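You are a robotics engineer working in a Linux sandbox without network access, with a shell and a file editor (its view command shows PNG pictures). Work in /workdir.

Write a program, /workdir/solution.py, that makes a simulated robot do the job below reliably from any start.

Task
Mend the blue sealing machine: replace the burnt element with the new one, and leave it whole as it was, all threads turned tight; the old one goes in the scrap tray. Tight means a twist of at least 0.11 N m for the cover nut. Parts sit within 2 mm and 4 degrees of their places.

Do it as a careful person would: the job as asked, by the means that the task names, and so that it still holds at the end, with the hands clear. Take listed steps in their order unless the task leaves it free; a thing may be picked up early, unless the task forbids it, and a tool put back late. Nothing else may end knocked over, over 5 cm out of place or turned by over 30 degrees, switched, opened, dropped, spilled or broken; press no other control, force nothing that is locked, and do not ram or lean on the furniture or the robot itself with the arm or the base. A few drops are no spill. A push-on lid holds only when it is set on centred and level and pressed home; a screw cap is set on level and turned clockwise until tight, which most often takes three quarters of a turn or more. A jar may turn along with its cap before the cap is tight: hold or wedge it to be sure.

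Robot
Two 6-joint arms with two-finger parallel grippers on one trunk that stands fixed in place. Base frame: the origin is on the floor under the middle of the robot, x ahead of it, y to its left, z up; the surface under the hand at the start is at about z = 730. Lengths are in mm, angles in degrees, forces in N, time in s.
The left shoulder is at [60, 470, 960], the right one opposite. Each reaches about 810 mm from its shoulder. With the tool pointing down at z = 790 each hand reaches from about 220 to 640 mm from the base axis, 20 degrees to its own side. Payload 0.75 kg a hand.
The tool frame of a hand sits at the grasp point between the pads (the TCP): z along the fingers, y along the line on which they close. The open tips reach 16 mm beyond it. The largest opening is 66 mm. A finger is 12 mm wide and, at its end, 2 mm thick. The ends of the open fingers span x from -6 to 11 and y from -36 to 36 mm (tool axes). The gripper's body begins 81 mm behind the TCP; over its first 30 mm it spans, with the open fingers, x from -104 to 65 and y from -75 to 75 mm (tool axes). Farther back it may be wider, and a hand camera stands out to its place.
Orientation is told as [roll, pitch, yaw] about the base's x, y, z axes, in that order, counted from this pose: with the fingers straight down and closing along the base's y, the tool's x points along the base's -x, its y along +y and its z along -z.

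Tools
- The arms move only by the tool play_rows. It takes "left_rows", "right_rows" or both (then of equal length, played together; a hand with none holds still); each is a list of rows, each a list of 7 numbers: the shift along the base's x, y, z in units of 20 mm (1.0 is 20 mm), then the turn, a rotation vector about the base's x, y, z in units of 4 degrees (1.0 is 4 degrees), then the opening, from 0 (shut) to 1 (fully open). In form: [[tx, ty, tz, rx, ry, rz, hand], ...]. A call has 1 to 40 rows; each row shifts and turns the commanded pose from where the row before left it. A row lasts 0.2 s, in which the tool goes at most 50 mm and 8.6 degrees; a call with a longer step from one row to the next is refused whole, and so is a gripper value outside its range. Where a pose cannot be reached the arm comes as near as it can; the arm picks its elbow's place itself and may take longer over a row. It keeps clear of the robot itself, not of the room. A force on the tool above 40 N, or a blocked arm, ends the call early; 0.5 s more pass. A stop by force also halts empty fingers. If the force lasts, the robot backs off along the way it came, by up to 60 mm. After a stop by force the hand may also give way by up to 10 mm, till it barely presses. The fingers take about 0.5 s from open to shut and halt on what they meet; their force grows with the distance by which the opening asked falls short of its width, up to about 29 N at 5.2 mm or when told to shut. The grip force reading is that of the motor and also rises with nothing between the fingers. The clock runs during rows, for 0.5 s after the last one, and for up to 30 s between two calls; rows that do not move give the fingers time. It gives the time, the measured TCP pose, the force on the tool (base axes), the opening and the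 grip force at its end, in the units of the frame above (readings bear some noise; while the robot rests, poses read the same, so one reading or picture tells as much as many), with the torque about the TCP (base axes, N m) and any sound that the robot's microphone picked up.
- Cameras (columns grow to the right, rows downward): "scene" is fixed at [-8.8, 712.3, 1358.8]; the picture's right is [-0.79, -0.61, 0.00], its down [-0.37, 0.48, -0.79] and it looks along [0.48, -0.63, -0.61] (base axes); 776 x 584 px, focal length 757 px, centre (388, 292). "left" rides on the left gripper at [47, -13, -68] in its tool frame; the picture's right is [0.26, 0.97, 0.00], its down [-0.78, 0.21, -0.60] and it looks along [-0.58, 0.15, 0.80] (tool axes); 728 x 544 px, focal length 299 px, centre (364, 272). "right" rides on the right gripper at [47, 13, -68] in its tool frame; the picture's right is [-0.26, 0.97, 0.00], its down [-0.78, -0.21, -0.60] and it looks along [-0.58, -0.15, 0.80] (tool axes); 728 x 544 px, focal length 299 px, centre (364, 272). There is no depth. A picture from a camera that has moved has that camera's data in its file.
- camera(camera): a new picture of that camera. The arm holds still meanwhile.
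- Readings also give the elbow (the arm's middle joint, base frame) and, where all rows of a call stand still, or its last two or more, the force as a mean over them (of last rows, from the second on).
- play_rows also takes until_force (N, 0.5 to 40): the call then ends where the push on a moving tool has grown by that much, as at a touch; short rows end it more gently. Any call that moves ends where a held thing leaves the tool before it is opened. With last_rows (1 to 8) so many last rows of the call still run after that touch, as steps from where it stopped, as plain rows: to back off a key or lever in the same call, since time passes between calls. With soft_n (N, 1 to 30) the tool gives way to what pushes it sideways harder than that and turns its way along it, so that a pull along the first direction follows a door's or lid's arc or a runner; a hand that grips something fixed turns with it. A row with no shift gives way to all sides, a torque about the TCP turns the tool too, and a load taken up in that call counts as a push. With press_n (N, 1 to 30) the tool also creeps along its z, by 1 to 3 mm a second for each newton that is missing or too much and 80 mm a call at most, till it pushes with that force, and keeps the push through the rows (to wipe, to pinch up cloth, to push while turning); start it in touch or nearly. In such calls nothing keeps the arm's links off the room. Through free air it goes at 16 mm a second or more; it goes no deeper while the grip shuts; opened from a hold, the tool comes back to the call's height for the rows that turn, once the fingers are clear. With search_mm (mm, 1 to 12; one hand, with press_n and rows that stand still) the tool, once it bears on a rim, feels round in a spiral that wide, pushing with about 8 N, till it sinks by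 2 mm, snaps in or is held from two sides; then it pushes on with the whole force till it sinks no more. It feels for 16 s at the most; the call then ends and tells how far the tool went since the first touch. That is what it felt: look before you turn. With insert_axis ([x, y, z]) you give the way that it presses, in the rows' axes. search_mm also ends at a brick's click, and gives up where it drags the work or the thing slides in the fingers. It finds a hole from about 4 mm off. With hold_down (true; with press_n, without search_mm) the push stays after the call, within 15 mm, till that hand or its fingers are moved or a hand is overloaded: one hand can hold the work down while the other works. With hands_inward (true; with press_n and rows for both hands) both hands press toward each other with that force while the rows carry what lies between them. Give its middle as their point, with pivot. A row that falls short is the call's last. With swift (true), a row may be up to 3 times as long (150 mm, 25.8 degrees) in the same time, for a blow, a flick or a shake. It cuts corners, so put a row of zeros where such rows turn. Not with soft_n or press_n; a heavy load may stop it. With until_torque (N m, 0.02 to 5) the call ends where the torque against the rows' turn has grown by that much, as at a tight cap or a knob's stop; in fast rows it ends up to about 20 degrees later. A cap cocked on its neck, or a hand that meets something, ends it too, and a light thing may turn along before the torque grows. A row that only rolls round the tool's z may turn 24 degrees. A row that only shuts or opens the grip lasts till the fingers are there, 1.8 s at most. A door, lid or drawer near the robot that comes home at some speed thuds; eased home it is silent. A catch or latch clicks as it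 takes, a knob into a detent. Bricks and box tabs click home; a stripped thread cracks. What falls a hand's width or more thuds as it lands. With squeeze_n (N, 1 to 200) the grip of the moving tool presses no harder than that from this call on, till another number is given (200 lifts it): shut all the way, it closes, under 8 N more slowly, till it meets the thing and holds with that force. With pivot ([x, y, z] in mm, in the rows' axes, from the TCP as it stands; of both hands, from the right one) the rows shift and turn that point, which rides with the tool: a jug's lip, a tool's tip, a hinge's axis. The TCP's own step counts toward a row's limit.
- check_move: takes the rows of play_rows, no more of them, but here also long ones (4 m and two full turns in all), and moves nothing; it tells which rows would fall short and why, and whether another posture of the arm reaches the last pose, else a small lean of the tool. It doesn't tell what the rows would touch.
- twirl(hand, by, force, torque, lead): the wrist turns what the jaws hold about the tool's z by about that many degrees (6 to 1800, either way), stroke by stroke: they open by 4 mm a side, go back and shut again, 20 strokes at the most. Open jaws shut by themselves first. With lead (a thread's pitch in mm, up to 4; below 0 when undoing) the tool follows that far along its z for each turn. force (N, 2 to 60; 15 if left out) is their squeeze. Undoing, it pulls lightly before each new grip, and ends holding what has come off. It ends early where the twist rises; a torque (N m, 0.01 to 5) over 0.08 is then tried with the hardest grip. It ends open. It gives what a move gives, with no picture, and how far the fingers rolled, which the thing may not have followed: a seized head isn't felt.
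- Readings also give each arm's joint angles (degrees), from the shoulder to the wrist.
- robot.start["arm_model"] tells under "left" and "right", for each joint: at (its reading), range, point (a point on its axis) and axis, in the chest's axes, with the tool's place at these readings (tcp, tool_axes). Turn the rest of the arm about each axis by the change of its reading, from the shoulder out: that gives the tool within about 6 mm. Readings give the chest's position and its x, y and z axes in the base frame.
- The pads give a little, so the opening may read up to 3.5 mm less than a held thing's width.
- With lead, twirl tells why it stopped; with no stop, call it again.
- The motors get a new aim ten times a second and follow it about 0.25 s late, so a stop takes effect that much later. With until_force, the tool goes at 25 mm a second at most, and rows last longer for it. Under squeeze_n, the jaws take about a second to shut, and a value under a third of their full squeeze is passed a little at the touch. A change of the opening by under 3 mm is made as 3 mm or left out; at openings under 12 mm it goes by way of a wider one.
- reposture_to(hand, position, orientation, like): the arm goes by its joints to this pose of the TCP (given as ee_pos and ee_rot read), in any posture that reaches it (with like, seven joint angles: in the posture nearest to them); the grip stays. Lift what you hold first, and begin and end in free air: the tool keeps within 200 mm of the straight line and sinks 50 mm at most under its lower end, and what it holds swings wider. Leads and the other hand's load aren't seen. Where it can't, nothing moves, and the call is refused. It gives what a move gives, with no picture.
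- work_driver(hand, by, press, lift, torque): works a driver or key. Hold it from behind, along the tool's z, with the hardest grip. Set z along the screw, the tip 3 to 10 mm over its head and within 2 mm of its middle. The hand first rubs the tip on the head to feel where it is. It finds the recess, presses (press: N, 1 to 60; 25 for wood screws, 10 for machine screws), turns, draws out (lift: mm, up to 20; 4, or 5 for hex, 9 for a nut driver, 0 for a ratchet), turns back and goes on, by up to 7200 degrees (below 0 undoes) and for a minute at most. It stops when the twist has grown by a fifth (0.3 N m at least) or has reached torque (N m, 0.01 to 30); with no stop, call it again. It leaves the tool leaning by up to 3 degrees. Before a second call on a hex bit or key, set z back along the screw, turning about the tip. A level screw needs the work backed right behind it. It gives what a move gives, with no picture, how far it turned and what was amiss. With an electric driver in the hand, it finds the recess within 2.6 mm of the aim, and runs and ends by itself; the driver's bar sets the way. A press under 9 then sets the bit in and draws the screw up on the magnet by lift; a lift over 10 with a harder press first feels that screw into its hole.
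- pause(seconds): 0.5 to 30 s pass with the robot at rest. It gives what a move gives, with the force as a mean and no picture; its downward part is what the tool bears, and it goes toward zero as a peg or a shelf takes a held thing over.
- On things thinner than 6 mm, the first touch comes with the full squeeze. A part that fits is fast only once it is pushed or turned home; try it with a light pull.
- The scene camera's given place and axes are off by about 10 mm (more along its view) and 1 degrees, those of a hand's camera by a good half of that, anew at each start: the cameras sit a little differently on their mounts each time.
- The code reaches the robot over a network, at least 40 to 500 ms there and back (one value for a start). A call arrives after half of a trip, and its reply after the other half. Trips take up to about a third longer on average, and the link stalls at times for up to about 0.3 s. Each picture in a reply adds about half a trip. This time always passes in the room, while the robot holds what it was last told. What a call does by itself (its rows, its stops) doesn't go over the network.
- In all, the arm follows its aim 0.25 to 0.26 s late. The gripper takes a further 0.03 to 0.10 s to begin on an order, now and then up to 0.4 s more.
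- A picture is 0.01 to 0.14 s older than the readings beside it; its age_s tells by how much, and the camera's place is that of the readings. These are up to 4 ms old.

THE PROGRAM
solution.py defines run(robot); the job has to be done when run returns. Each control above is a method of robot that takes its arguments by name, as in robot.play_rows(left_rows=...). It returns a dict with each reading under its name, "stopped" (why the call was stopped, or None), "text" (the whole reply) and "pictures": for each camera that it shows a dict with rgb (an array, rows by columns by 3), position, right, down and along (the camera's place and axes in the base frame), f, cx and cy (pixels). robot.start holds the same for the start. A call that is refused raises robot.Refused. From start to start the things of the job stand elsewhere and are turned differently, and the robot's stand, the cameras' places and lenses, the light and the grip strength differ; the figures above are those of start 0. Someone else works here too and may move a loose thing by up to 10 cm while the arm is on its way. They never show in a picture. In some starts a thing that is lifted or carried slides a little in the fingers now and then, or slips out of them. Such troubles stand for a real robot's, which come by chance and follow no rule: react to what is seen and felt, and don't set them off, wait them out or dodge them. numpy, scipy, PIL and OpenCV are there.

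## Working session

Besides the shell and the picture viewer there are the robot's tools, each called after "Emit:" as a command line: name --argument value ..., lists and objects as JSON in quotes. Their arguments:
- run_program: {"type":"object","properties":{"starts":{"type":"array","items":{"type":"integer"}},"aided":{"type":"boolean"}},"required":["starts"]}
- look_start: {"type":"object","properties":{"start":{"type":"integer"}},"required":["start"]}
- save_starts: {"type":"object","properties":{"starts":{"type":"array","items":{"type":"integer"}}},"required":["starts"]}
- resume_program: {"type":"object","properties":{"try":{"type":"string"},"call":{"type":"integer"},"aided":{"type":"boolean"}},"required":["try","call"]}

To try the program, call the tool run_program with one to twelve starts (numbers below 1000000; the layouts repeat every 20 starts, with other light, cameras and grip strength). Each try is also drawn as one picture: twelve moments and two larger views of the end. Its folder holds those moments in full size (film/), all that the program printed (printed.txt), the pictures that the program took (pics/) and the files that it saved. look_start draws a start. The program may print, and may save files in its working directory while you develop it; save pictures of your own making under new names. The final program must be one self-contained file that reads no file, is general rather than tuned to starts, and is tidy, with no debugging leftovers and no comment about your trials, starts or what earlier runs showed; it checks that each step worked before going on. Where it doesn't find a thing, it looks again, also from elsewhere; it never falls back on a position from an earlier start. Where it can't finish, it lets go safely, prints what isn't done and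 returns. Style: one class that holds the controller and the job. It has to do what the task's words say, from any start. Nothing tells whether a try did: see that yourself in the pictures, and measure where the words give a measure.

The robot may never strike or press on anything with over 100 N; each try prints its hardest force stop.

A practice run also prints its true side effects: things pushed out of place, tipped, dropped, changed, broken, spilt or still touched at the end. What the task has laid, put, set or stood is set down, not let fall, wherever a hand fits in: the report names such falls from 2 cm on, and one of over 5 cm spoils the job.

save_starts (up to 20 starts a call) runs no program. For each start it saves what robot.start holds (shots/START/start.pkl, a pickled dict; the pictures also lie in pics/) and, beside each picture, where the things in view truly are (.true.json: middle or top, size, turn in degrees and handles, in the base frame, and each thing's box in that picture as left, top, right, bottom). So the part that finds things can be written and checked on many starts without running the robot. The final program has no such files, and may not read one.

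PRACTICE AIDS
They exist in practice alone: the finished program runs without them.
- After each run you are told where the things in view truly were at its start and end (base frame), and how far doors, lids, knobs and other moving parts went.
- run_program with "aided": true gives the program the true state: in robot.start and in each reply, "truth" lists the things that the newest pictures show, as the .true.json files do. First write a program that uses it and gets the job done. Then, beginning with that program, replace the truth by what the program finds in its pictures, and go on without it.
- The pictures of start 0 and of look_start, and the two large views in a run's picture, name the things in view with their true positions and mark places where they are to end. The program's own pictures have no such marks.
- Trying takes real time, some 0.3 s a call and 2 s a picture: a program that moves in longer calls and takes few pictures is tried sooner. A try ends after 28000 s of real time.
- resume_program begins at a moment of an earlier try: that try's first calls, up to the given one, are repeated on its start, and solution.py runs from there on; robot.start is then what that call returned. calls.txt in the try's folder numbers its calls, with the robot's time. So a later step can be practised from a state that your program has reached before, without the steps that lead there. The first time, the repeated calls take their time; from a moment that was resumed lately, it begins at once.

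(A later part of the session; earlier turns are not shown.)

Emit:
run_program --starts '[300,301,302,303,304,312,313,314,315,316,317,319]'

```text
start 300: the program ran to its end; ended at 1456 s after 731 calls; force stops 0; side effects: none; picture: runs/063_start300/film.png
truly, at the start (base frame, mm): new element middle [265.0, 300.0, 756.0], turned -90.0 degrees; non-stick cover middle [380.0, 190.0, 803.0], turned -90.0 degrees; terminal cap middle [380.0, 278.0, 815.0], turned -90.0 degrees; terminal cap middle [380.0, 102.0, 815.0], turned -90.0 degrees; cover nut middle [352.0, 232.0, 807.0], turned -90.0 degrees; cover nut middle [408.0, 148.0, 807.0], turned -90.0 degrees; burnt element middle [380.0, 190.0, 805.0], turned -90.0 degrees; scrap tray top [260.0, 20.0, 744.0], turned -90.0 degrees; sealing machine arm middle [380.0, -63.0, 843.0], turned to 178.0 degrees (shut 0.0, open 178.0); scrap tray middle [260.0, 20.0, 751.0], turned -90.0 degrees; blue sealing machine middle [376.0, 190.0, 794.0], turned -90.0 degrees; sealer repair work board middle [305.0, 170.0, 742.0], turned -90.0 degrees; sealer repair leaflet middle [647.0, 193.0, 863.0], turned -79.0 degrees
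truly, at the end (base frame, mm): new element middle [379.0, 192.0, 805.0], turned -90.0 degrees; non-stick cover middle [380.0, 193.0, 803.0], turned -90.0 degrees; terminal cap middle [379.0, 280.0, 815.0], turned -90.0 degrees; terminal cap middle [379.0, 104.0, 815.0], turned -90.0 degrees; cover nut middle [351.0, 234.0, 807.0], turned 116.0 degrees; cover nut middle [407.0, 150.0, 807.0], turned 78.0 degrees; blue sealing machine middle [375.0, 192.0, 794.0], turned -90.0 degrees; sealer repair work board middle [305.0, 170.0, 742.0], turned -90.0 degrees; sealing machine arm middle [379.0, -61.0, 843.0], turned to 178.0 degrees (shut 0.0, open 178.0); scrap tray middle [260.0, 20.0, 751.0], turned -90.0 degrees; sealer repair leaflet middle [647.0, 193.0, 863.0], turned -79.0 degrees
truly, parts that move: sealing machine arm turns from 0 (shut) to 178 (open) degrees: 178 at the start, 178 to 178 on the way, 178 at the end; kitchen scale tare button slides from 0 (shut) to 2 (open) mm: -0 at the start, -0 to -0 on the way, -0 at the end
The sealer is mended.

start 301: the program ran to its end; ended at 1442 s after 701 calls; force stops 0; side effects: none; picture: runs/063_start301/film.png
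truly, at the start (base frame, mm): new element middle [265.0, 350.0, 756.0], turned -90.0 degrees; non-stick cover middle [380.0, 240.0, 803.0], turned -90.0 degrees; terminal cap middle [380.0, 328.0, 815.0], turned -90.0 degrees; terminal cap middle [380.0, 152.0, 815.0], turned -90.0 degrees; cover nut middle [352.0, 282.0, 807.0], turned -90.0 degrees; cover nut middle [408.0, 198.0, 807.0], turned -90.0 degrees; burnt element middle [380.0, 240.0, 805.0], turned -90.0 degrees; scrap tray top [260.0, 70.0, 744.0], turned -90.0 degrees; sealing machine arm middle [380.0, -12.0, 843.0], turned to 178.0 degrees (shut 0.0, open 178.0); scrap tray middle [260.0, 70.0, 751.0], turned -90.0 degrees; sealer repair work board middle [305.0, 220.0, 742.0], turned -90.0 degrees; blue sealing machine middle [376.0, 240.0, 794.0], turned -90.0 degrees; sealer repair leaflet middle [628.0, 285.0, 863.0], turned -96.0 degrees
truly, at the end (base frame, mm): new element middle [378.0, 242.0, 805.0], turned -89.0 degrees; non-stick cover middle [377.0, 243.0, 803.0], turned -89.0 degrees; terminal cap middle [377.0, 330.0, 815.0], turned -89.0 degrees; terminal cap middle [379.0, 154.0, 815.0], turned -90.0 degrees; cover nut middle [349.0, 284.0, 807.0], turned 114.0 degrees; cover nut middle [406.0, 200.0, 807.0], turned 119.0 degrees; burnt element middle [260.0, 71.0, 746.0], turned -90.0 degrees; scrap tray top [260.0, 70.0, 744.0], turned -90.0 degrees; blue sealing machine middle [373.0, 242.0, 794.0], turned -89.0 degrees; sealer repair work board middle [305.0, 220.0, 742.0], turned -90.0 degrees; sealing machine arm middle [380.0, -11.0, 843.0], turned to 178.0 degrees (shut 0.0, open 178.0); scrap tray middle [260.0, 70.0, 751.0], turned -90.0 degrees; sealer repair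 leaflet middle [628.0, 285.0, 863.0], turned -96.0 degrees
truly, parts that move: sealing machine arm turns from 0 (shut) to 178 (open) degrees: 178 at the start, 178 to 178 on the way, 178 at the end; kitchen scale tare button slides from 0 (shut) to 2 (open) mm: -0 at the start, -0 to -0 on the way, -0 at the end
mishap t=528 call 259 park cover a move was stopped in row 4 (left hand): the held thing left the tool; the commanded pose 
The sealer is mended.

start 302: the program ran to its end; ended at 1042 s after 531 calls; force stops 0; side effects: none; picture: runs/063_start302/film.png
truly, at the start (base frame, mm): new element middle [265.0, 300.0, 756.0], turned -90.0 degrees; non-stick cover middle [380.0, 190.0, 803.0], turned -90.0 degrees; terminal cap middle [380.0, 278.0, 815.0], turned -90.0 degrees; terminal cap middle [380.0, 102.0, 815.0], turned -90.0 degrees; cover nut middle [352.0, 232.0, 807.0], turned -90.0 degrees; cover nut middle [408.0, 148.0, 807.0], turned -90.0 degrees; burnt element middle [380.0, 190.0, 805.0], turned -90.0 degrees; sealing machine arm middle [380.0, -62.0, 843.0], turned to 178.0 degrees (shut 0.0, open 178.0); scrap tray middle [260.0, 20.0, 751.0], turned -90.0 degrees; blue sealing machine middle [376.0, 190.0, 794.0], turned -90.0 degrees; sealer repair work board middle [305.0, 170.0, 742.0], turned -90.0 degrees; sealer repair leaflet middle [630.0, 110.0, 863.0], turned -87.0 degrees
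truly, at the end (base frame, mm): new element middle [380.0, 191.0, 805.0], turned -90.0 degrees; non-stick cover middle [372.0, 430.0, 746.0], turned -90.0 degrees; terminal cap middle [307.0, 323.0, 748.0], turned -89.0 degrees; terminal cap middle [316.0, 368.0, 748.0], turned 2.0 degrees; cover nut middle [309.0, 227.0, 748.0], turned 143.0 degrees; cover nut middle [306.0, 276.0, 748.0], turned 121.0 degrees; blue sealing machine middle [375.0, 190.0, 794.0], turned -90.0 degrees; sealer repair work board middle [305.0, 170.0, 742.0], turned -90.0 degrees; sealing machine arm middle [380.0, -62.0, 843.0], turned to 178.0 degrees (shut 0.0, open 178.0); sealer repair leaflet middle [630.0, 110.0, 863.0], turned -87.0 degrees; scrap tray middle [260.0, 20.0, 751.0], turned -90.0 degrees
truly, parts that move: sealing machine arm turns from 0 (shut) to 178 (open) degrees: 178 at the start, 178 to 178 on the way, 178 at the end; kitchen scale tare button slides from 0 (shut) to 2 (open) mm: -0 at the start, -0 to -0 on the way, -0 at the end
mishap t=672 call 362 fit new element a move was stopped in row 9 (left hand): the held thing left the tool; the commanded pose 
mishap t=751 call 394 fit new element the new element does not sit in its place
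mishap t=822 call 427 fit new element the new element does not sit in its place
mishap t=892 call 460 fit new element the new element does not sit in its place
mishap t=963 call 493 fit new element the new element does not sit in its place
mishap t=1035 call 527 fit new element the new element does not sit in its place
Stopped because the new element does not sit in its place. Not done: fit new element; fit cap 1; fit cap 2; fit cover; tighten nut 1; tighten nut 2; inspect sealer

start 303: the program ran to its end; ended at 1374 s after 698 calls; force stops 0; side effects: none; picture: runs/063_start303/film.png
truly, at the start (base frame, mm): new element middle [265.0, 300.0, 756.0], turned -90.0 degrees; non-stick cover middle [380.0, 190.0, 803.0], turned -90.0 degrees; terminal cap middle [380.0, 278.0, 815.0], turned -90.0 degrees; terminal cap middle [380.0, 102.0, 815.0], turned -90.0 degrees; cover nut middle [352.0, 232.0, 807.0], turned -90.0 degrees; cover nut middle [408.0, 148.0, 807.0], turned -90.0 degrees; burnt element middle [380.0, 190.0, 805.0], turned -90.0 degrees; scrap tray top [260.0, 20.0, 744.0], turned -90.0 degrees; blue sealing machine middle [376.0, 190.0, 794.0], turned -90.0 degrees; sealer repair leaflet middle [643.0, 235.0, 863.0], turned -84.0 degrees; sealer repair work board middle [305.0, 170.0, 742.0], turned -90.0 degrees; kitchen scale tare button middle [464.0, 795.0, 779.0], slid to -0.0 (shut 0.0, open 2.0)
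truly, at the end (base frame, mm): new element middle [378.0, 193.0, 805.0], turned -90.0 degrees; non-stick cover middle [379.0, 193.0, 803.0], turned -90.0 degrees; terminal cap middle [378.0, 280.0, 815.0], turned -90.0 degrees; terminal cap middle [379.0, 104.0, 815.0], turned -76.0 degrees; cover nut middle [350.0, 234.0, 807.0], turned 112.0 degrees; cover nut middle [407.0, 150.0, 807.0], turned 129.0 degrees; burnt element middle [261.0, 19.0, 746.0], turned -90.0 degrees; scrap tray top [261.0, 20.0, 744.0], turned -90.0 degrees; blue sealing machine middle [374.0, 192.0, 794.0], turned -90.0 degrees; sealer repair work board middle [305.0, 170.0, 742.0], turned -90.0 degrees; sealing machine arm middle [380.0, -60.0, 843.0], turned to 178.0 degrees (shut 0.0, open 178.0); scrap tray middle [261.0, 20.0, 751.0], turned -90.0 degrees; sealer repair leaflet middle [643.0, 235.0, 863.0], turned -84.0 degrees
truly, parts that move: kitchen scale tare button slides from 0 (shut) to 2 (open) mm: -0 at the start, -0 to -0 on the way, -0 at the end; sealing machine arm turns from 0 (shut) to 178 (open) degrees: 178 at the start, 178 to 178 on the way, 178 at the end
The sealer is mended.

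start 304: the program ran to its end; ended at 1800 s after 788 calls; force stops 0; side effects: none; picture: runs/063_start304/film.png
truly, at the start (base frame, mm): new element middle [265.0, 250.0, 756.0], turned -90.0 degrees; non-stick cover middle [380.0, 140.0, 803.0], turned -90.0 degrees; terminal cap middle [380.0, 228.0, 815.0], turned -90.0 degrees; terminal cap middle [380.0, 52.0, 815.0], turned -90.0 degrees; cover nut middle [352.0, 182.0, 807.0], turned -90.0 degrees; cover nut middle [408.0, 98.0, 807.0], turned -90.0 degrees; burnt element middle [380.0, 140.0, 805.0], turned -90.0 degrees; scrap tray top [260.0, -30.0, 744.0], turned -90.0 degrees; sealing machine arm middle [380.0, -113.0, 843.0], turned to 178.0 degrees (shut 0.0, open 178.0); scrap tray middle [260.0, -30.0, 751.0], turned -90.0 degrees; blue sealing machine middle [376.0, 140.0, 794.0], turned -90.0 degrees; sealer repair work board middle [305.0, 120.0, 742.0], turned -90.0 degrees; sealer repair leaflet middle [615.0, 116.0, 863.0], turned -92.0 degrees
truly, at the end (base frame, mm): new element middle [376.0, 143.0, 805.0], turned -89.0 degrees; non-stick cover middle [377.0, 142.0, 803.0], turned -89.0 degrees; terminal cap middle [374.0, 230.0, 815.0], turned -88.0 degrees; terminal cap middle [379.0, 54.0, 815.0], turned -89.0 degrees; cover nut middle [347.0, 184.0, 807.0], turned 115.0 degrees; cover nut middle [405.0, 101.0, 807.0], turned 48.0 degrees; burnt element middle [262.0, -33.0, 746.0], turned -90.0 degrees; scrap tray top [260.0, -30.0, 744.0], turned -90.0 degrees; blue sealing machine middle [372.0, 142.0, 794.0], turned -88.0 degrees; sealer repair work board middle [305.0, 120.0, 742.0], turned -90.0 degrees; sealing machine arm middle [383.0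, -110.0, 843.0], turned to 178.0 degrees (shut 0.0, open 178.0); sealer repair leaflet middle [615.0, 116.0, 863.0], turned -92.0 degrees; scrap tray middle [260.0, -30.0, 751.0], turned -90.0 degrees
truly, parts that move: sealing machine arm turns from 0 (shut) to 178 (open) degrees: 178 at the start, 178 to 178 on the way, 178 at the end; kitchen scale tare button slides from 0 (shut) to 2 (open) mm: -0 at the start, -0 to -0 on the way, -0 at the end
mishap t=1037 call 474 tighten nut 1 the nut 1 is not where it was
The sealer is mended.

start 312: the program ran to its end; ended at 1319 s after 712 calls; force stops 0; side effects: none; picture: runs/063_start312/film.png
truly, at the start (base frame, mm): new element middle [265.0, 300.0, 756.0], turned -90.0 degrees; non-stick cover middle [380.0, 190.0, 803.0], turned -90.0 degrees; terminal cap middle [380.0, 278.0, 815.0], turned -90.0 degrees; terminal cap middle [380.0, 102.0, 815.0], turned -90.0 degrees; cover nut middle [352.0, 232.0, 807.0], turned -90.0 degrees; cover nut middle [408.0, 148.0, 807.0], turned -90.0 degrees; burnt element middle [380.0, 190.0, 805.0], turned -90.0 degrees; scrap tray top [260.0, 20.0, 744.0], turned -90.0 degrees; blue sealing machine middle [376.0, 190.0, 794.0], turned -90.0 degrees; sealer repair work board middle [305.0, 170.0, 742.0], turned -90.0 degrees
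truly, at the end (base frame, mm): new element middle [377.0, 193.0, 805.0], turned -89.0 degrees; non-stick cover middle [376.0, 193.0, 803.0], turned -89.0 degrees; terminal cap middle [376.0, 280.0, 815.0], turned -90.0 degrees; terminal cap middle [378.0, 105.0, 815.0], turned -2.0 degrees; cover nut middle [348.0, 234.0, 807.0], turned 91.0 degrees; cover nut middle [406.0, 151.0, 807.0], turned 111.0 degrees; burnt element middle [260.0, 20.0, 746.0], turned -90.0 degrees; blue sealing machine middle [373.0, 192.0, 794.0], turned -89.0 degrees; sealer repair work board middle [305.0, 170.0, 742.0], turned -90.0 degrees; sealing machine arm middle [381.0, -60.0, 843.0], turned to 178.0 degrees (shut 0.0, open 178.0); scrap tray middle [262.0, 20.0, 751.0], turned -90.0 degrees; sealer repair leaflet middle [633.0, 169.0, 863.0], turned -91.0 degrees
truly, parts that move: sealing machine arm turns from 0 (shut) to 178 (open) degrees: 178 at the start, 178 to 178 on the way, 178 at the end; kitchen scale tare button slides from 0 (shut) to 2 (open) mm: -0 at the start, -0 to -0 on the way, -0 at the end
mishap t=735 call 404 fit cap 2 the cap 2 is not where it was
The sealer is mended.

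start 313: the program ran to its end; ended at 1597 s after 709 calls; force stops 0; side effects: none; picture: runs/063_start313/film.png
truly, at the start (base frame, mm): new element middle [265.0, 300.0, 756.0], turned -90.0 degrees; non-stick cover middle [380.0, 190.0, 803.0], turned -90.0 degrees; terminal cap middle [380.0, 278.0, 815.0], turned -90.0 degrees; terminal cap middle [380.0, 102.0, 815.0], turned -90.0 degrees; cover nut middle [352.0, 232.0, 807.0], turned -90.0 degrees; cover nut middle [408.0, 148.0, 807.0], turned -90.0 degrees; burnt element middle [380.0, 190.0, 805.0], turned -90.0 degrees; scrap tray top [260.0, 20.0, 744.0], turned -90.0 degrees; sealing machine arm middle [380.0, -63.0, 843.0], turned to 178.0 degrees (shut 0.0, open 178.0); scrap tray middle [260.0, 20.0, 751.0], turned -90.0 degrees; blue sealing machine middle [376.0, 190.0, 794.0], turned -90.0 degrees; sealer repair work board middle [305.0, 170.0, 742.0], turned -90.0 degrees; sealer repair leaflet middle [643.0, 154.0, 863.0], turned -80.0 degrees; kitchen scale tare button middle [464.0, 795.0, 779.0], slid to -0.0 (shut 0.0, open 2.0)
truly, at the end (base frame, mm): new element middle [379.0, 192.0, 805.0], turned -90.0 degrees; non-stick cover middle [380.0, 192.0, 803.0], turned -90.0 degrees; terminal cap middle [378.0, 279.0, 815.0], turned -90.0 degrees; terminal cap middle [379.0, 103.0, 815.0], turned -89.0 degrees; cover nut middle [351.0, 233.0, 807.0], turned 87.0 degrees; cover nut middle [407.0, 150.0, 807.0], turned 113.0 degrees; blue sealing machine middle [374.0, 191.0, 794.0], turned -90.0 degrees; sealer repair work board middle [305.0, 170.0, 742.0], turned -90.0 degrees; sealing machine arm middle [380.0, -61.0, 843.0], turned to 178.0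 degrees (shut 0.0, open 178.0); scrap tray middle [260.0, 20.0, 751.0], turned -90.0 degrees; sealer repair leaflet middle [643.0, 154.0, 863.0], turned -80.0 degrees
truly, parts that move: sealing machine arm turns from 0 (shut) to 178 (open) degrees: 178 at the start, 178 to 178 on the way, 178 at the end; kitchen scale tare button slides from 0 (shut) to 2 (open) mm: -0 at the start, -0 to -0 on the way, -0 at the end
The sealer is mended.

start 314: the program ran to its end; ended at 1429 s after 722 calls; force stops 0; side effects: none; picture: runs/063_start314/film.png
truly, at the start (base frame, mm): new element middle [265.0, 300.0, 756.0], turned -90.0 degrees; non-stick cover middle [380.0, 190.0, 803.0], turned -90.0 degrees; terminal cap middle [380.0, 278.0, 815.0], turned -90.0 degrees; terminal cap middle [380.0, 102.0, 815.0], turned -90.0 degrees; cover nut middle [352.0, 232.0, 807.0], turned -90.0 degrees; cover nut middle [408.0, 148.0, 807.0], turned -90.0 degrees; burnt element middle [380.0, 190.0, 805.0], turned -90.0 degrees; scrap tray top [260.0, 20.0, 744.0], turned -90.0 degrees; sealing machine arm middle [380.0, -63.0, 843.0], turned to 178.0 degrees (shut 0.0, open 178.0); scrap tray middle [260.0, 20.0, 751.0], turned -90.0 degrees; blue sealing machine middle [376.0, 190.0, 794.0], turned -90.0 degrees; sealer repair work board middle [305.0, 170.0, 742.0], turned -90.0 degrees; sealer repair leaflet middle [600.0, 150.0, 863.0], turned -90.0 degrees; kitchen scale tare button middle [464.0, 795.0, 779.0], slid to -0.0 (shut 0.0, open 2.0)
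truly, at the end (base frame, mm): new element middle [380.0, 191.0, 805.0], turned -90.0 degrees; non-stick cover middle [379.0, 192.0, 803.0], turned -90.0 degrees; terminal cap middle [379.0, 280.0, 815.0], turned -89.0 degrees; terminal cap middle [380.0, 104.0, 815.0], turned -89.0 degrees; cover nut middle [351.0, 234.0, 807.0], turned 109.0 degrees; cover nut middle [407.0, 150.0, 807.0], turned 71.0 degrees; blue sealing machine middle [375.0, 192.0, 794.0], turned -90.0 degrees; sealer repair work board middle [305.0, 170.0, 742.0], turned -90.0 degrees; sealer repair leaflet middle [600.0, 150.0, 863.0], turned -90.0 degrees; sealing machine arm middle [380.0, -61.0, 843.0], turned to 178.0 degrees (shut 0.0, open 178.0); scrap tray middle [262.0, 20.0, 751.0], turned -91.0 degrees
truly, parts that move: sealing machine arm turns from 0 (shut) to 178 (open) degrees: 178 at the start, 178 to 178 on the way, 178 at the end; kitchen scale tare button slides from 0 (shut) to 2 (open) mm: -0 at the start, -0 to -0 on the way, -0 at the end
The sealer is mended.

start 315: the program ran to its end; ended at 1311 s after 728 calls; force stops 0; side effects: none; picture: runs/063_start315/film.png
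truly, at the start (base frame, mm): new element middle [265.0, 300.0, 756.0], turned -90.0 degrees; non-stick cover middle [380.0, 190.0, 803.0], turned -90.0 degrees; terminal cap middle [380.0, 278.0, 815.0], turned -90.0 degrees; terminal cap middle [380.0, 102.0, 815.0], turned -90.0 degrees; cover nut middle [352.0, 232.0, 807.0], turned -90.0 degrees; cover nut middle [408.0, 148.0, 807.0], turned -90.0 degrees; burnt element middle [380.0, 190.0, 805.0], turned -90.0 degrees; scrap tray top [260.0, 20.0, 744.0], turned -90.0 degrees; sealing machine arm middle [380.0, -63.0, 843.0], turned to 178.0 degrees (shut 0.0, open 178.0); scrap tray middle [260.0, 20.0, 751.0], turned -90.0 degrees; blue sealing machine middle [376.0, 190.0, 794.0], turned -90.0 degrees; sealer repair work board middle [305.0, 170.0, 742.0], turned -90.0 degrees; sealer repair leaflet middle [630.0, 228.0, 863.0], turned -99.0 degrees; kitchen scale tare button middle [464.0, 795.0, 779.0], slid to -0.0 (shut 0.0, open 2.0)
truly, at the end (base frame, mm): new element middle [379.0, 192.0, 805.0], turned -90.0 degrees; non-stick cover middle [379.0, 193.0, 803.0], turned -90.0 degrees; terminal cap middle [378.0, 280.0, 815.0], turned -115.0 degrees; terminal cap middle [379.0, 104.0, 815.0], turned -101.0 degrees; cover nut middle [350.0, 234.0, 807.0], turned 94.0 degrees; cover nut middle [407.0, 151.0, 807.0], turned 93.0 degrees; burnt element middle [260.0, 16.0, 746.0], turned -90.0 degrees; scrap tray top [260.0, 20.0, 744.0], turned -90.0 degrees; blue sealing machine middle [374.0, 192.0, 794.0], turned -90.0 degrees; sealer repair work board middle [305.0, 170.0, 742.0], turned -90.0 degrees; sealing machine arm middle [380.0, -60.0, 843.0], turned to 178.0 degrees (shut 0.0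, open 178.0); scrap tray middle [260.0, 20.0, 751.0], turned -90.0 degrees; sealer repair leaflet middle [630.0, 228.0, 863.0], turned -99.0 degrees
truly, parts that move: sealing machine arm turns from 0 (shut) to 178 (open) degrees: 178 at the start, 178 to 178 on the way, 178 at the end; kitchen scale tare button slides from 0 (shut) to 2 (open) mm: -0 at the start, -0 to -0 on the way, -0 at the end
The sealer is mended.

start 316: the program ran to its end; ended at 1452 s after 715 calls; force stops 0; side effects: none; picture: runs/063_start316/film.png
truly, at the start (base frame, mm): new element middle [265.0, 300.0, 756.0], turned -90.0 degrees; non-stick cover middle [380.0, 190.0, 803.0], turned -90.0 degrees; terminal cap middle [380.0, 278.0, 815.0], turned -90.0 degrees; terminal cap middle [380.0, 102.0, 815.0], turned -90.0 degrees; cover nut middle [352.0, 232.0, 807.0], turned -90.0 degrees; cover nut middle [408.0, 148.0, 807.0], turned -90.0 degrees; burnt element middle [380.0, 190.0, 805.0], turned -90.0 degrees; scrap tray top [260.0, 20.0, 744.0], turned -90.0 degrees; blue sealing machine middle [376.0, 190.0, 794.0], turned -90.0 degrees; sealer repair work board middle [305.0, 170.0, 742.0], turned -90.0 degrees; kitchen scale tare button middle [464.0, 795.0, 779.0], slid to -0.0 (shut 0.0, open 2.0); sealer repair leaflet middle [623.0, 157.0, 863.0], turned -91.0 degrees
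truly, at the end (base frame, mm): new element middle [379.0, 192.0, 805.0], turned -90.0 degrees; non-stick cover middle [379.0, 192.0, 803.0], turned -90.0 degrees; terminal cap middle [378.0, 280.0, 815.0], turned -90.0 degrees; terminal cap middle [379.0, 104.0, 815.0], turned -90.0 degrees; cover nut middle [350.0, 234.0, 807.0], turned 27.0 degrees; cover nut middle [407.0, 150.0, 807.0], turned 99.0 degrees; burnt element middle [262.0, 20.0, 746.0], turned -90.0 degrees; scrap tray top [260.0, 20.0, 744.0], turned -90.0 degrees; blue sealing machine middle [374.0, 192.0, 794.0], turned -90.0 degrees; sealer repair work board middle [305.0, 170.0, 742.0], turned -90.0 degrees; sealing machine arm middle [380.0, -60.0, 843.0], turned to 178.0 degrees (shut 0.0, open 178.0); sealer repair leaflet middle [623.0, 157.0, 863.0], turned -91.0 degrees; scrap tray middle [260.0, 20.0, 751.0], turned -90.0 degrees
truly, parts that move: kitchen scale tare button slides from 0 (shut) to 2 (open) mm: -0 at the start, -0 to -0 on the way, -0 at the end; sealing machine arm turns from 0 (shut) to 178 (open) degrees: 178 at the start, 178 to 178 on the way, 178 at the end
The sealer is mended.

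start 317: the program ran to its end; ended at 1265 s after 706 calls; force stops 0; side effects: none; picture: runs/063_start317/film.png
truly, at the start (base frame, mm): new element middle [265.0, 300.0, 756.0], turned -90.0 degrees; non-stick cover middle [380.0, 190.0, 803.0], turned -90.0 degrees; terminal cap middle [380.0, 278.0, 815.0], turned -90.0 degrees; terminal cap middle [380.0, 102.0, 815.0], turned -90.0 degrees; cover nut middle [352.0, 232.0, 807.0], turned -90.0 degrees; cover nut middle [408.0, 148.0, 807.0], turned -90.0 degrees; burnt element middle [380.0, 190.0, 805.0], turned -90.0 degrees; scrap tray top [260.0, 20.0, 744.0], turned -90.0 degrees; sealing machine arm middle [380.0, -63.0, 843.0], turned to 178.0 degrees (shut 0.0, open 178.0); scrap tray middle [260.0, 20.0, 751.0], turned -90.0 degrees; blue sealing machine middle [376.0, 190.0, 794.0], turned -90.0 degrees; sealer repair work board middle [305.0, 170.0, 742.0], turned -90.0 degrees; sealer repair leaflet middle [634.0, 166.0, 863.0], turned -95.0 degrees; kitchen scale tare button middle [464.0, 795.0, 779.0], slid to -0.0 (shut 0.0, open 2.0)
truly, at the end (base frame, mm): new element middle [379.0, 192.0, 805.0], turned -90.0 degrees; non-stick cover middle [378.0, 192.0, 803.0], turned -90.0 degrees; terminal cap middle [378.0, 279.0, 815.0], turned -89.0 degrees; terminal cap middle [379.0, 103.0, 815.0], turned -90.0 degrees; cover nut middle [351.0, 233.0, 807.0], turned 106.0 degrees; cover nut middle [407.0, 150.0, 807.0], turned 104.0 degrees; burnt element middle [262.0, 18.0, 746.0], turned -89.0 degrees; scrap tray top [261.0, 20.0, 744.0], turned -90.0 degrees; blue sealing machine middle [374.0, 191.0, 794.0], turned -90.0 degrees; sealer repair work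 board middle [305.0, 170.0, 742.0], turned -90.0 degrees; sealing machine arm middle [380.0, -61.0, 843.0], turned to 178.0 degrees (shut 0.0, open 178.0); scrap tray middle [261.0, 20.0, 751.0], turned -90.0 degrees; sealer repair leaflet middle [634.0, 166.0, 863.0], turned -95.0 degrees
truly, parts that move: sealing machine arm turns from 0 (shut) to 178 (open) degrees: 178 at the start, 178 to 178 on the way, 178 at the end; kitchen scale tare button slides from 0 (shut) to 2 (open) mm: -0 at the start, -0 to -0 on the way, -0 at the end
The sealer is mended.

start 319: the program ran to its end; ended at 1482 s after 760 calls; force stops 0; side effects: none; picture: runs/063_start319/film.png
truly, at the start (base frame, mm): new element middle [315.0, -50.0, 756.0], turned -90.0 degrees; non-stick cover middle [430.0, -160.0, 803.0], turned -90.0 degrees; terminal cap middle [430.0, -72.0, 815.0], turned -90.0 degrees; terminal cap middle [430.0, -248.0, 815.0], turned -90.0 degrees; cover nut middle [402.0, -118.0, 807.0], turned -90.0 degrees; cover nut middle [458.0, -202.0, 807.0], turned -90.0 degrees; burnt element middle [430.0, -160.0, 805.0], turned -90.0 degrees; scrap tray top [310.0, -330.0, 744.0], turned -90.0 degrees; blue sealing machine middle [425.0, -160.0, 794.0], turned -90.0 degrees; sealing machine arm middle [430.0, -413.0, 843.0], turned to 178.0 degrees (shut 0.0, open 178.0); sealer repair work board middle [355.0, -180.0, 742.0], turned -90.0 degrees; scrap tray middle [310.0, -330.0, 751.0], turned -90.0 degrees; sealer repair leaflet middle [680.0, -131.0, 863.0], turned -95.0 degrees
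truly, at the end (base frame, mm): new element middle [426.0, -162.0, 805.0], turned -88.0 degrees; non-stick cover middle [426.0, -162.0, 803.0], turned -88.0 degrees; terminal cap middle [424.0, -73.0, 815.0], turned -89.0 degrees; terminal cap middle [429.0, -249.0, 815.0], turned 92.0 degrees; cover nut middle [397.0, -120.0, 807.0], turned 107.0 degrees; cover nut middle [456.0, -203.0, 807.0], turned 104.0 degrees; burnt element middle [311.0, -328.0, 746.0], turned -90.0 degrees; scrap tray top [310.0, -330.0, 744.0], turned -90.0 degrees; blue sealing machine middle [422.0, -161.0, 794.0], turned -88.0 degrees; sealer repair work board middle [355.0, -180.0, 742.0], turned -90.0 degrees; sealing machine arm middle [434.0, -414.0, 843.0], turned to 178.0 degrees (shut 0.0, open 178.0); scrap tray middle [310.0, -330.0, 751.0], turned -90.0 degrees; sealer repair leaflet middle [680.0, -131.0, 863.0], turned -95.0 degrees; kitchen scale tare button middle [514.0, 445.0, 779.0], slid to -0.0 (shut 0.0, open 2.0); marker pen middle [510.0, 630.0, 769.0], turned -172.0 degrees; kitchen scale middle [600.0, 500.0, 769.0], turned -90.0 degrees
truly, parts that move: sealing machine arm turns from 0 (shut) to 178 (open) degrees: 178 at the start, 178 to 178 on the way, 178 at the end; kitchen scale tare button slides from 0 (shut) to 2 (open) mm: -0 at the start, -0 to -0 on the way, -0 at the end
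mishap t=815 call 425 fit cap 2 the cap 2 is not where it was
The sealer is mended.
```

```bash
cd /workdir; awk '/checkpoint scrap_oldelement/{f=1} f{print}' runs/063_start302/log.txt | grep -vE "^      \." | cut -c1-200 | head -50; for r in runs/063_*; do grep -B2 "checkpoint fit_newel" $r/log.txt | grep look | cut -c1-200; done
```

```text
== checkpoint scrap_oldelement 347 643.3
look 83 [349] board:0.96/387[-0.05  0.07  0.16] sealer:0.97/141[0.47 0.39 0.12] new element:0.95/245[-0.51  0.01 -0.33  0.  ]
look 84 [351] board:0.91/280[ 0.03 -0.3   0.06] sealer:0.08/22[ 0.08 -0.11  0.07] new element:0.98/257[ 0.16 -0.21  0.05 -0.1 ]
look 85 [355] board:0.82/291[ 0.22 -0.37  0.03] sealer:0.33/28[ 0.24 -0.54 -0.15] new element:0.89/263[ 0.19 -0.23 -0.06  0.02]
look 86 [359] board:0.79/282[ 0.18 -0.41  0.08] sealer:0.59/15[-0.29 -0.62  0.05] new element:0.80/267[-0.41 -0.06  0.12 -0.09]
   [362] stopped in row 9 (left hand): the held thing left the tool; the commanded pose is now the measured one
== MISHAP fit ('new element',) RuntimeError('a move was stopped in row 9 (left hand): the held thing left the tool; the commanded pose is now the measured one') move <- travel <- insert <- fit <- wrap
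   truth 
== checkpoint mishap1 362 671.8
spot 87 [367] new element in board of 2 0.86 [-89.41 170.95   1.51] yaw -3.1 tilt 0.0
spot 88 [367] new element in board of 2 0.86 [-89.42 170.93   1.58] yaw -3.1 tilt 0.0
spot 89 [367] new element in board of 4 0.86 [-88.9  170.91  -1.4 ] yaw -2.8 tilt 2.0
look 90 [367] board:0.90/367[-0.52  0.13  0.15] sealer:0.94/165[0.53 0.17 0.1 ] new element:0.86/201[ 0.14  0.02 -0.28  0.1 ]
look 91 [369] board:0.84/275[-0.35  0.03  0.06] sealer:0.81/45[-0.37  0.23 -0.35] new element:0.86/230[ 0.12  0.07  0.13 -0.01]
look 92 [371] board:0.83/243[ 0.13 -0.32  0.06] sealer:0.00/0[0. 0. 0.] new element:0.83/243[-0.12 -0.33  0.09 -0.07]
look 93 [373] board:0.77/248[ 0.31 -0.38  0.09] sealer:0.00/0[0. 0. 0.] new element:0.77/248[ 0.05 -0.05  0.22 -0.01]
look 94 [376] board:0.71/250[-0.04 -0.33  0.06] sealer:0.00/0[0. 0. 0.] new element:0.70/250[ 0.03  0.05 -0.03  0.02]
look 95 [380] board:0.97/152[-0.1   0.02  0.17] sealer:0.97/152[0.04 0.72 0.08] new element:0.77/184[ 0.36  0.04  0.89  0.15 -0.01  0.39]
look 96 [392] board:0.90/475[ 0.08 -0.16  0.04] sealer:0.90/475[ 0.08 -0.59 -0.07] new element:0.73/269[-0.23 -0.04 -0.39  0.38  0.02]
look 97 [394] board:0.87/496[-0.24  0.09 -0.07] sealer:0.87/496[0.32 0.54 0.04] new element:0.72/227[-0.23  0.27 -0.8   0.31 -0.02]
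== MISHAP fit ('new element',) RuntimeError('the new element does not sit in its place') check_home <- fit <- wrapped
   truth 
== checkpoint mishap2 394 751.1
spot 98 [398] new element in board of 2 0.84 [ 0.19  1.3  62.85] yaw 0.0 tilt 0.0
spot 99 [398] new element in board of 2 0.85 [ 0.16  1.32 62.99] yaw 0.0 tilt 0.0
spot 100 [398] new element in board of 4 0.84 [ 0.2   1.17 62.82] yaw 0.1 tilt 0.2
look 101 [398] board:0.63/640[ 0.29 -0.03  0.08] sealer:0.48/388[-0.35 -0.31  0.01] new element:0.86/253[-0.19 -0.04 -0.47 -0.03]
look 102 [400] board:0.63/633[ 0.12 -0.11  0.07] sealer:0.47/383[-0.44 -0.54 -0.04] new element:0.85/250[-0.07 -0.25 -0.06 -0.05]
look 103 [402] board:0.81/432[-0.22  0.15  0.12] sealer:0.93/190[-0.28 -0.76  0.  ] new element:0.78/242[-0.16  0.35  0.61 -0.  ]
look 104 [405] board:0.79/425[-0.39  0.08  0.15] sealer:0.94/177[-0.21 -1.02  0.  ] new element:0.73/248[ 0.05 -0.24  0.06 -0.02]
look 105 [409] board:0.61/420[ 0.17 -0.03  0.02] sealer:0.59/179[-0.51  0.68 -0.08] new element:0.67/241[-0.14 -0.2  -0.45 -0.03]
look 106 [413] board:0.98/145[-0.28  0.03  0.16] sealer:0.98/145[-0.37 -0.19 -0.05] new element:0.82/182[ 0.06  0.05  0.38 -0.04 -0.01  0.06]
look 107 [425] board:0.87/476[-0.07 -0.07  0.09] sealer:0.87/476[-0.14 -0.04 -0.02] new element:0.74/268[ 0.2  -0.36 -0.32  0.19 -0.22]
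look 108 [427] board:0.86/487[-0.22  0.23  0.08] sealer:0.86/487[0.39 0.56 0.13] new element:0.71/223[ 0.22 -0.09 -0.96  0.22 -0.22]
== MISHAP fit ('new element',) RuntimeError('the new element does not sit in its place') check_home <- fit <- wrapped
   truth 
== checkpoint mishap3 427 821.8
spot 109 [431] new element in board of 2 0.84 [ 0.24  0.74 62.93] yaw -0.1 tilt 0.0
spot 110 [431] new element in board of 2 0.84 [ 0.24  0.74 62.94] yaw -0.1 tilt 0.0
spot 111 [431] new element in board of 4 0.83 [ 0.22  0.96 62.98] yaw -0.2 tilt 0.3
look 112 [431] board:0.63/633[ 0.4  -0.12 -0.08] sealer:0.48/383[-0.39 -0.6  -0.03] new element:0.85/250[ 0.16 -0.12 -0.54 -0.08]
look 113 [433] board:0.64/634[ 0.15 -0.11 -0.03] sealer:0.48/383[-0.36 -0.62 -0.05] new element:0.85/251[-0.01  0.02 -0.06  0.  ]
look 114 [435] board:0.76/431[-0.37  0.08 -0.02] sealer:0.91/192[ 0.17 -1.38 -0.02] new element:0.69/239[ 0.25 -0.2   0.61 -0.03]
look 115 [438] board:0.72/424[-0.05  0.13  0.11] sealer:0.95/181[-0.09 -1.2  -0.04] new element:0.62/243[-0.35  0.19  0.05 -0.06]
look 116 [441] board:0.66/420[-0.22  0.12  0.21] sealer:0.88/173[-0.3  -1.26 -0.07] new element:0.62/247[-0.24  0.03 -0.21 -0.02]
look 117 [445] board:0.98/152[-0.1   0.05  0.21] sealer:0.98/152[-0.31 -0.35 -0.11] new element:0.69/176[-0.44  0.56 -0.47  1.66 -0.02 -0.3 ]
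look 118 [458] board:0.90/579[-0.19 -0.01  0.08] sealer:0.90/579[ 0.29 -0.34  0.04] new element:0.74/272[-0.17 -0.17 -0.09  0.41 -0.19]
look 119 [460] board:0.86/493[-0.28  0.16 -0.  ] sealer:0.86/493[0.13 0.69 0.04] new element:0.71/228[ 0.04  0.19 -0.9   0.44 -0.17]
== MISHAP fit ('new element',) RuntimeError('the new element does not sit in its place') check_home <- fit <- wrapped
   truth 
look 89 [390] board:0.98/543[-0.65  0.04  0.04] sealer:0.98/543[ 0.32 -0.13  0.02] new element:1.00/261[-0.17  0.01  0.24  0.42 -0.24]
look 96 [388] board:0.97/474[-0.01 -0.09  0.11] sealer:0.97/474[-0.13  0.7   0.01] new element:1.00/270[ 0.37  0.04 -0.2   0.43 -0.03]
look 88 [365] board:0.98/569[-0.25 -0.05  0.1 ] sealer:0.98/569[ 0.03  0.42 -0.06] new element:1.00/271[-0.37 -0.03  0.01  0.41 -0.07]
look 88 [392] board:0.95/479[-0.16 -0.14 -0.05] sealer:0.95/479[ 0.58 -0.25  0.04] new element:1.00/269[-0.43  0.17  0.04  0.21  0.07]
look 88 [378] board:0.98/556[-0.49 -0.06  0.03] sealer:0.98/556[ 0.21 -0.16  0.01] new element:1.00/279[-0.46  0.08  0.17  0.27  0.13]
look 88 [378] board:0.97/488[-0.17 -0.14  0.05] sealer:0.97/488[-0.52 -0.31  0.  ] new element:1.00/274[-0.18 -0.01 -0.19  0.49 -0.05]
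look 90 [383] board:0.96/456[ 0.06 -0.2  -0.02] sealer:0.96/456[-0.37 -0.6  -0.09] new element:1.00/263[ 0.43 -0.11  0.47 -0.19  0.07]
look 89 [388] board:0.96/602[-0.3   0.02  0.11] sealer:0.96/602[ 0.44 -0.38  0.05] new element:1.00/284[-0.24 -0.43  0.39  0.07 -0.33]
look 88 [387] board:0.94/458[-0.08 -0.03  0.04] sealer:0.94/458[0.17 0.58 0.05] new element:1.00/254[ 0.23 -0.41  0.04  0.02 -0.16]
look 88 [367] board:0.97/570[-0.67  0.12 -0.04] sealer:0.97/570[ 0.66 -0.33  0.09] new element:1.00/281[ 0.01  0.32  0.75 -0.05  0.19]
look 88 [392] board:0.98/489[0.11 0.11 0.03] sealer:0.98/489[-0.41  1.12  0.08] new element:1.00/268[-0.45 -0.12  0.09 -0.16 -0.16]
```

```bash
cd /workdir; python3 dev/lk.py 2 1 063_start302:86,90,96,101
```

```text
(no output)
```

View /tmp/a.png

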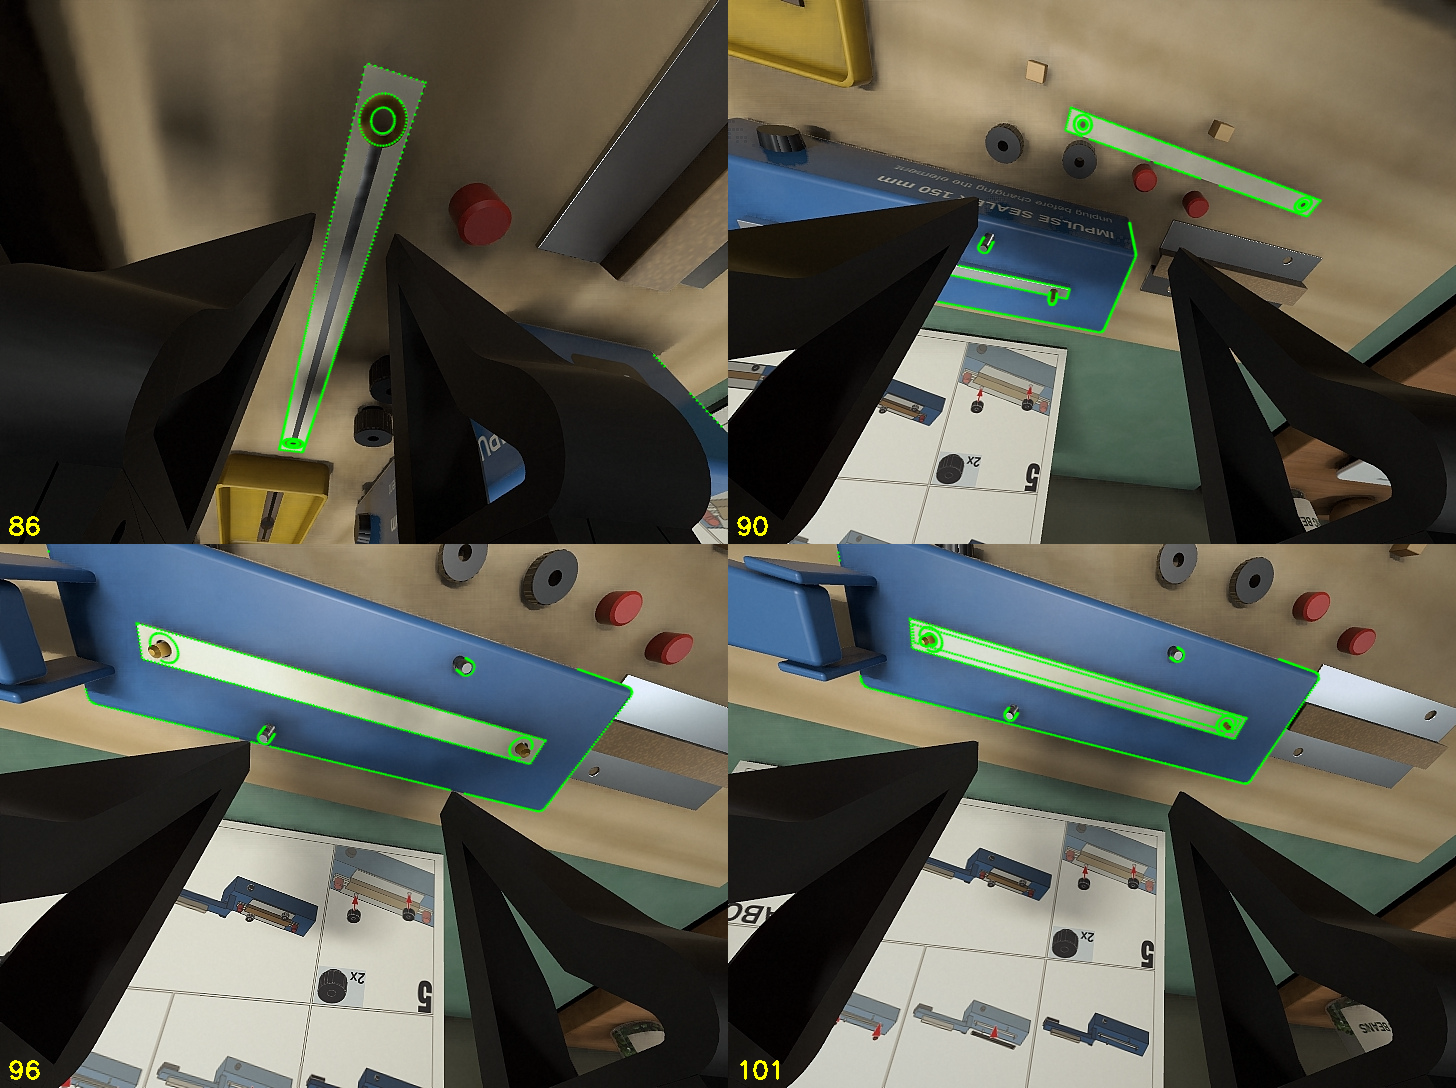

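```bash
cd /workdir; ls runs | wc -l; grep -h "MISHAP" runs/0{35,41,42,46,56,63}_*/log.txt | sed -E "s/^== MISHAP (\w+) \('([^']*)',\) \w+\(.(.{0,45}).*/\1 \2 \3/" | sed -E 's/row [0-9]+ \(\w+ hand\)/row/' | sort | uniq -c | sort -rn | head -50; grep -l "held thing left" runs/*/log.txt | tr '\n' ' '; ls -d runs/0{35,41,42,46,56,63}_* | wc -l; sed -n '/^look 86/,/MISHAP/p' runs/063_start302/log.txt | cut -c1-200
```

```text
144
     16 fit cap 1 a move fell short') move <- travel <- approac
     12 tighten nut 2 a move fell short') move <- travel <- approac
     12 park cover there is no room for the cover') find_room <-
      8 tighten nut 1 a move fell short') move <- travel <- approac
      6 park cap 2 the cap 2 does not come free') pick <- park <
      6 fit new element the new element is not where it was') approac
      6 fit new element the new element does not sit in its place') c
      6 fit cap 2 the cap 2 is not where it was') approach <- p
      5 tighten nut 2 the nut 2 is not on its stud') see_nut <- see
      5 tighten nut 1 the sealer was not found') locate <- go_to_nu
      5 park cap 2 there is no room for the cap 2') find_room <-
      5 fit new element the new element was not found') locate <- app
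      5 fit cover the cover does not go on') insert <- fit <- w
      5 fit cap 2 a move was stopped in row: the
      5 fit cap 1 the cap 1 is not where it was') approach <- p
      4 tighten nut 1 the nut 1 is not where it was') approach <- p
      4 fit cap 2 a move fell short') move <- travel <- approac
      3 tighten nut 2 the nut 2 is not where it was') approach <- p
      3 tighten nut 2 a move was stopped in row: the 
      3 survey new element the new element was not found') locate <- sur
      3 fit cover a move was stopped in row: the 
      2 tighten nut 2 the fingers missed the nut 2') pick <- fetch 
      2 park nut 2 there is no room for the nut 2') find_room <-
      2 park cover a move was stopped in row: th
      2 fit cover the cover is not where it was') approach <- p
      1 tighten nut 2 the nut 2 does not get tight') tighten <- wra
      1 tighten nut 1 the sealer was not found') locate <- see_nut 
      1 tighten nut 1 the nut 1 does not get tight') tighten <- wra
      1 park cover a part slipped out of the fingers') check_hol
      1 park cover a move was stopped in row: the 
      1 park cover a move was stopped in row: the
      1 fit new element a move was stopped in row: the 
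      1 fit new element a move was stopped in row: th
      1 fit cover a move was stopped in row: the
      1 fit cap 2 something is in the way') move <- settle <- i
      1 == MISHAP recover () RuntimeError('a move was stopped in row: the held thing left the tool; the commanded pose is now the measured one') move <- travel <- put <- recover <- wrapped
runs/013_start12/log.txt runs/022_start7/log.txt runs/025_start7/log.txt runs/026_start7/log.txt runs/030_start8/log.txt runs/031_start24/log.txt runs/035_start43/log.txt runs/035_start46/log.txt runs/035_start49/log.txt runs/041_start55/log.txt runs/042_start107/log.txt runs/042_start64/log.txt runs/046_start108/log.txt runs/046_start128/log.txt runs/046_start69/log.txt runs/046_start71/log.txt runs/053_start66/log.txt runs/056_start203/log.txt runs/056_start204/log.txt runs/056_start205/log.txt runs/056_start208/log.txt runs/063_start301/log.txt runs/063_start302/log.txt runs/063_start304/log.txt 72
look 86 [359] board:0.79/282[ 0.18 -0.41  0.08] sealer:0.59/15[-0.29 -0.62  0.05] new element:0.80/267[-0.41 -0.06  0.12 -0.09]
      . [360] t=666.1 p=[-114.09  157.1    27.45] yaw=-89.8 tilt=[0.29 0.02] F=[5.1, -3.0, 1.1] M=[0.09, 0.04, -0.01] w=13.0 g=21.9 lag=[ 0.27 -0.48  0.31 -0.19  0.28 -0.03]
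      . [361] t=668.9 p=[-114.81  157.64   42.9 ] yaw=-89.5 tilt=[0.22 0.14] F=[-1.0, 0.5, -5.5] M=[-0.01, -0.07, -0.01] w=13.0 g=22.0 lag=[ 0.12 -0.55 -0.38 -0.18  0.38  0.05]
   [362] stopped in row 9 (left hand): the held thing left the tool; the commanded pose is now the measured one
      . [362] t=671.8 p=[-93.56 135.5  142.04] yaw=-90.2 tilt=[-0.35  0.7 ] F=[3.3, -2.0, -0.3] M=[0.01, 0.09, -0.04] w=0.0 g=16.8 lag=[0.   0.68 0.5  0.   0.   0.  ]
== MISHAP fit ('new element',) RuntimeError('a move was stopped in row 9 (left hand): the held thing left the tool; the commanded pose is now the measured one') move <- travel <- insert <- fit <- wrap
```

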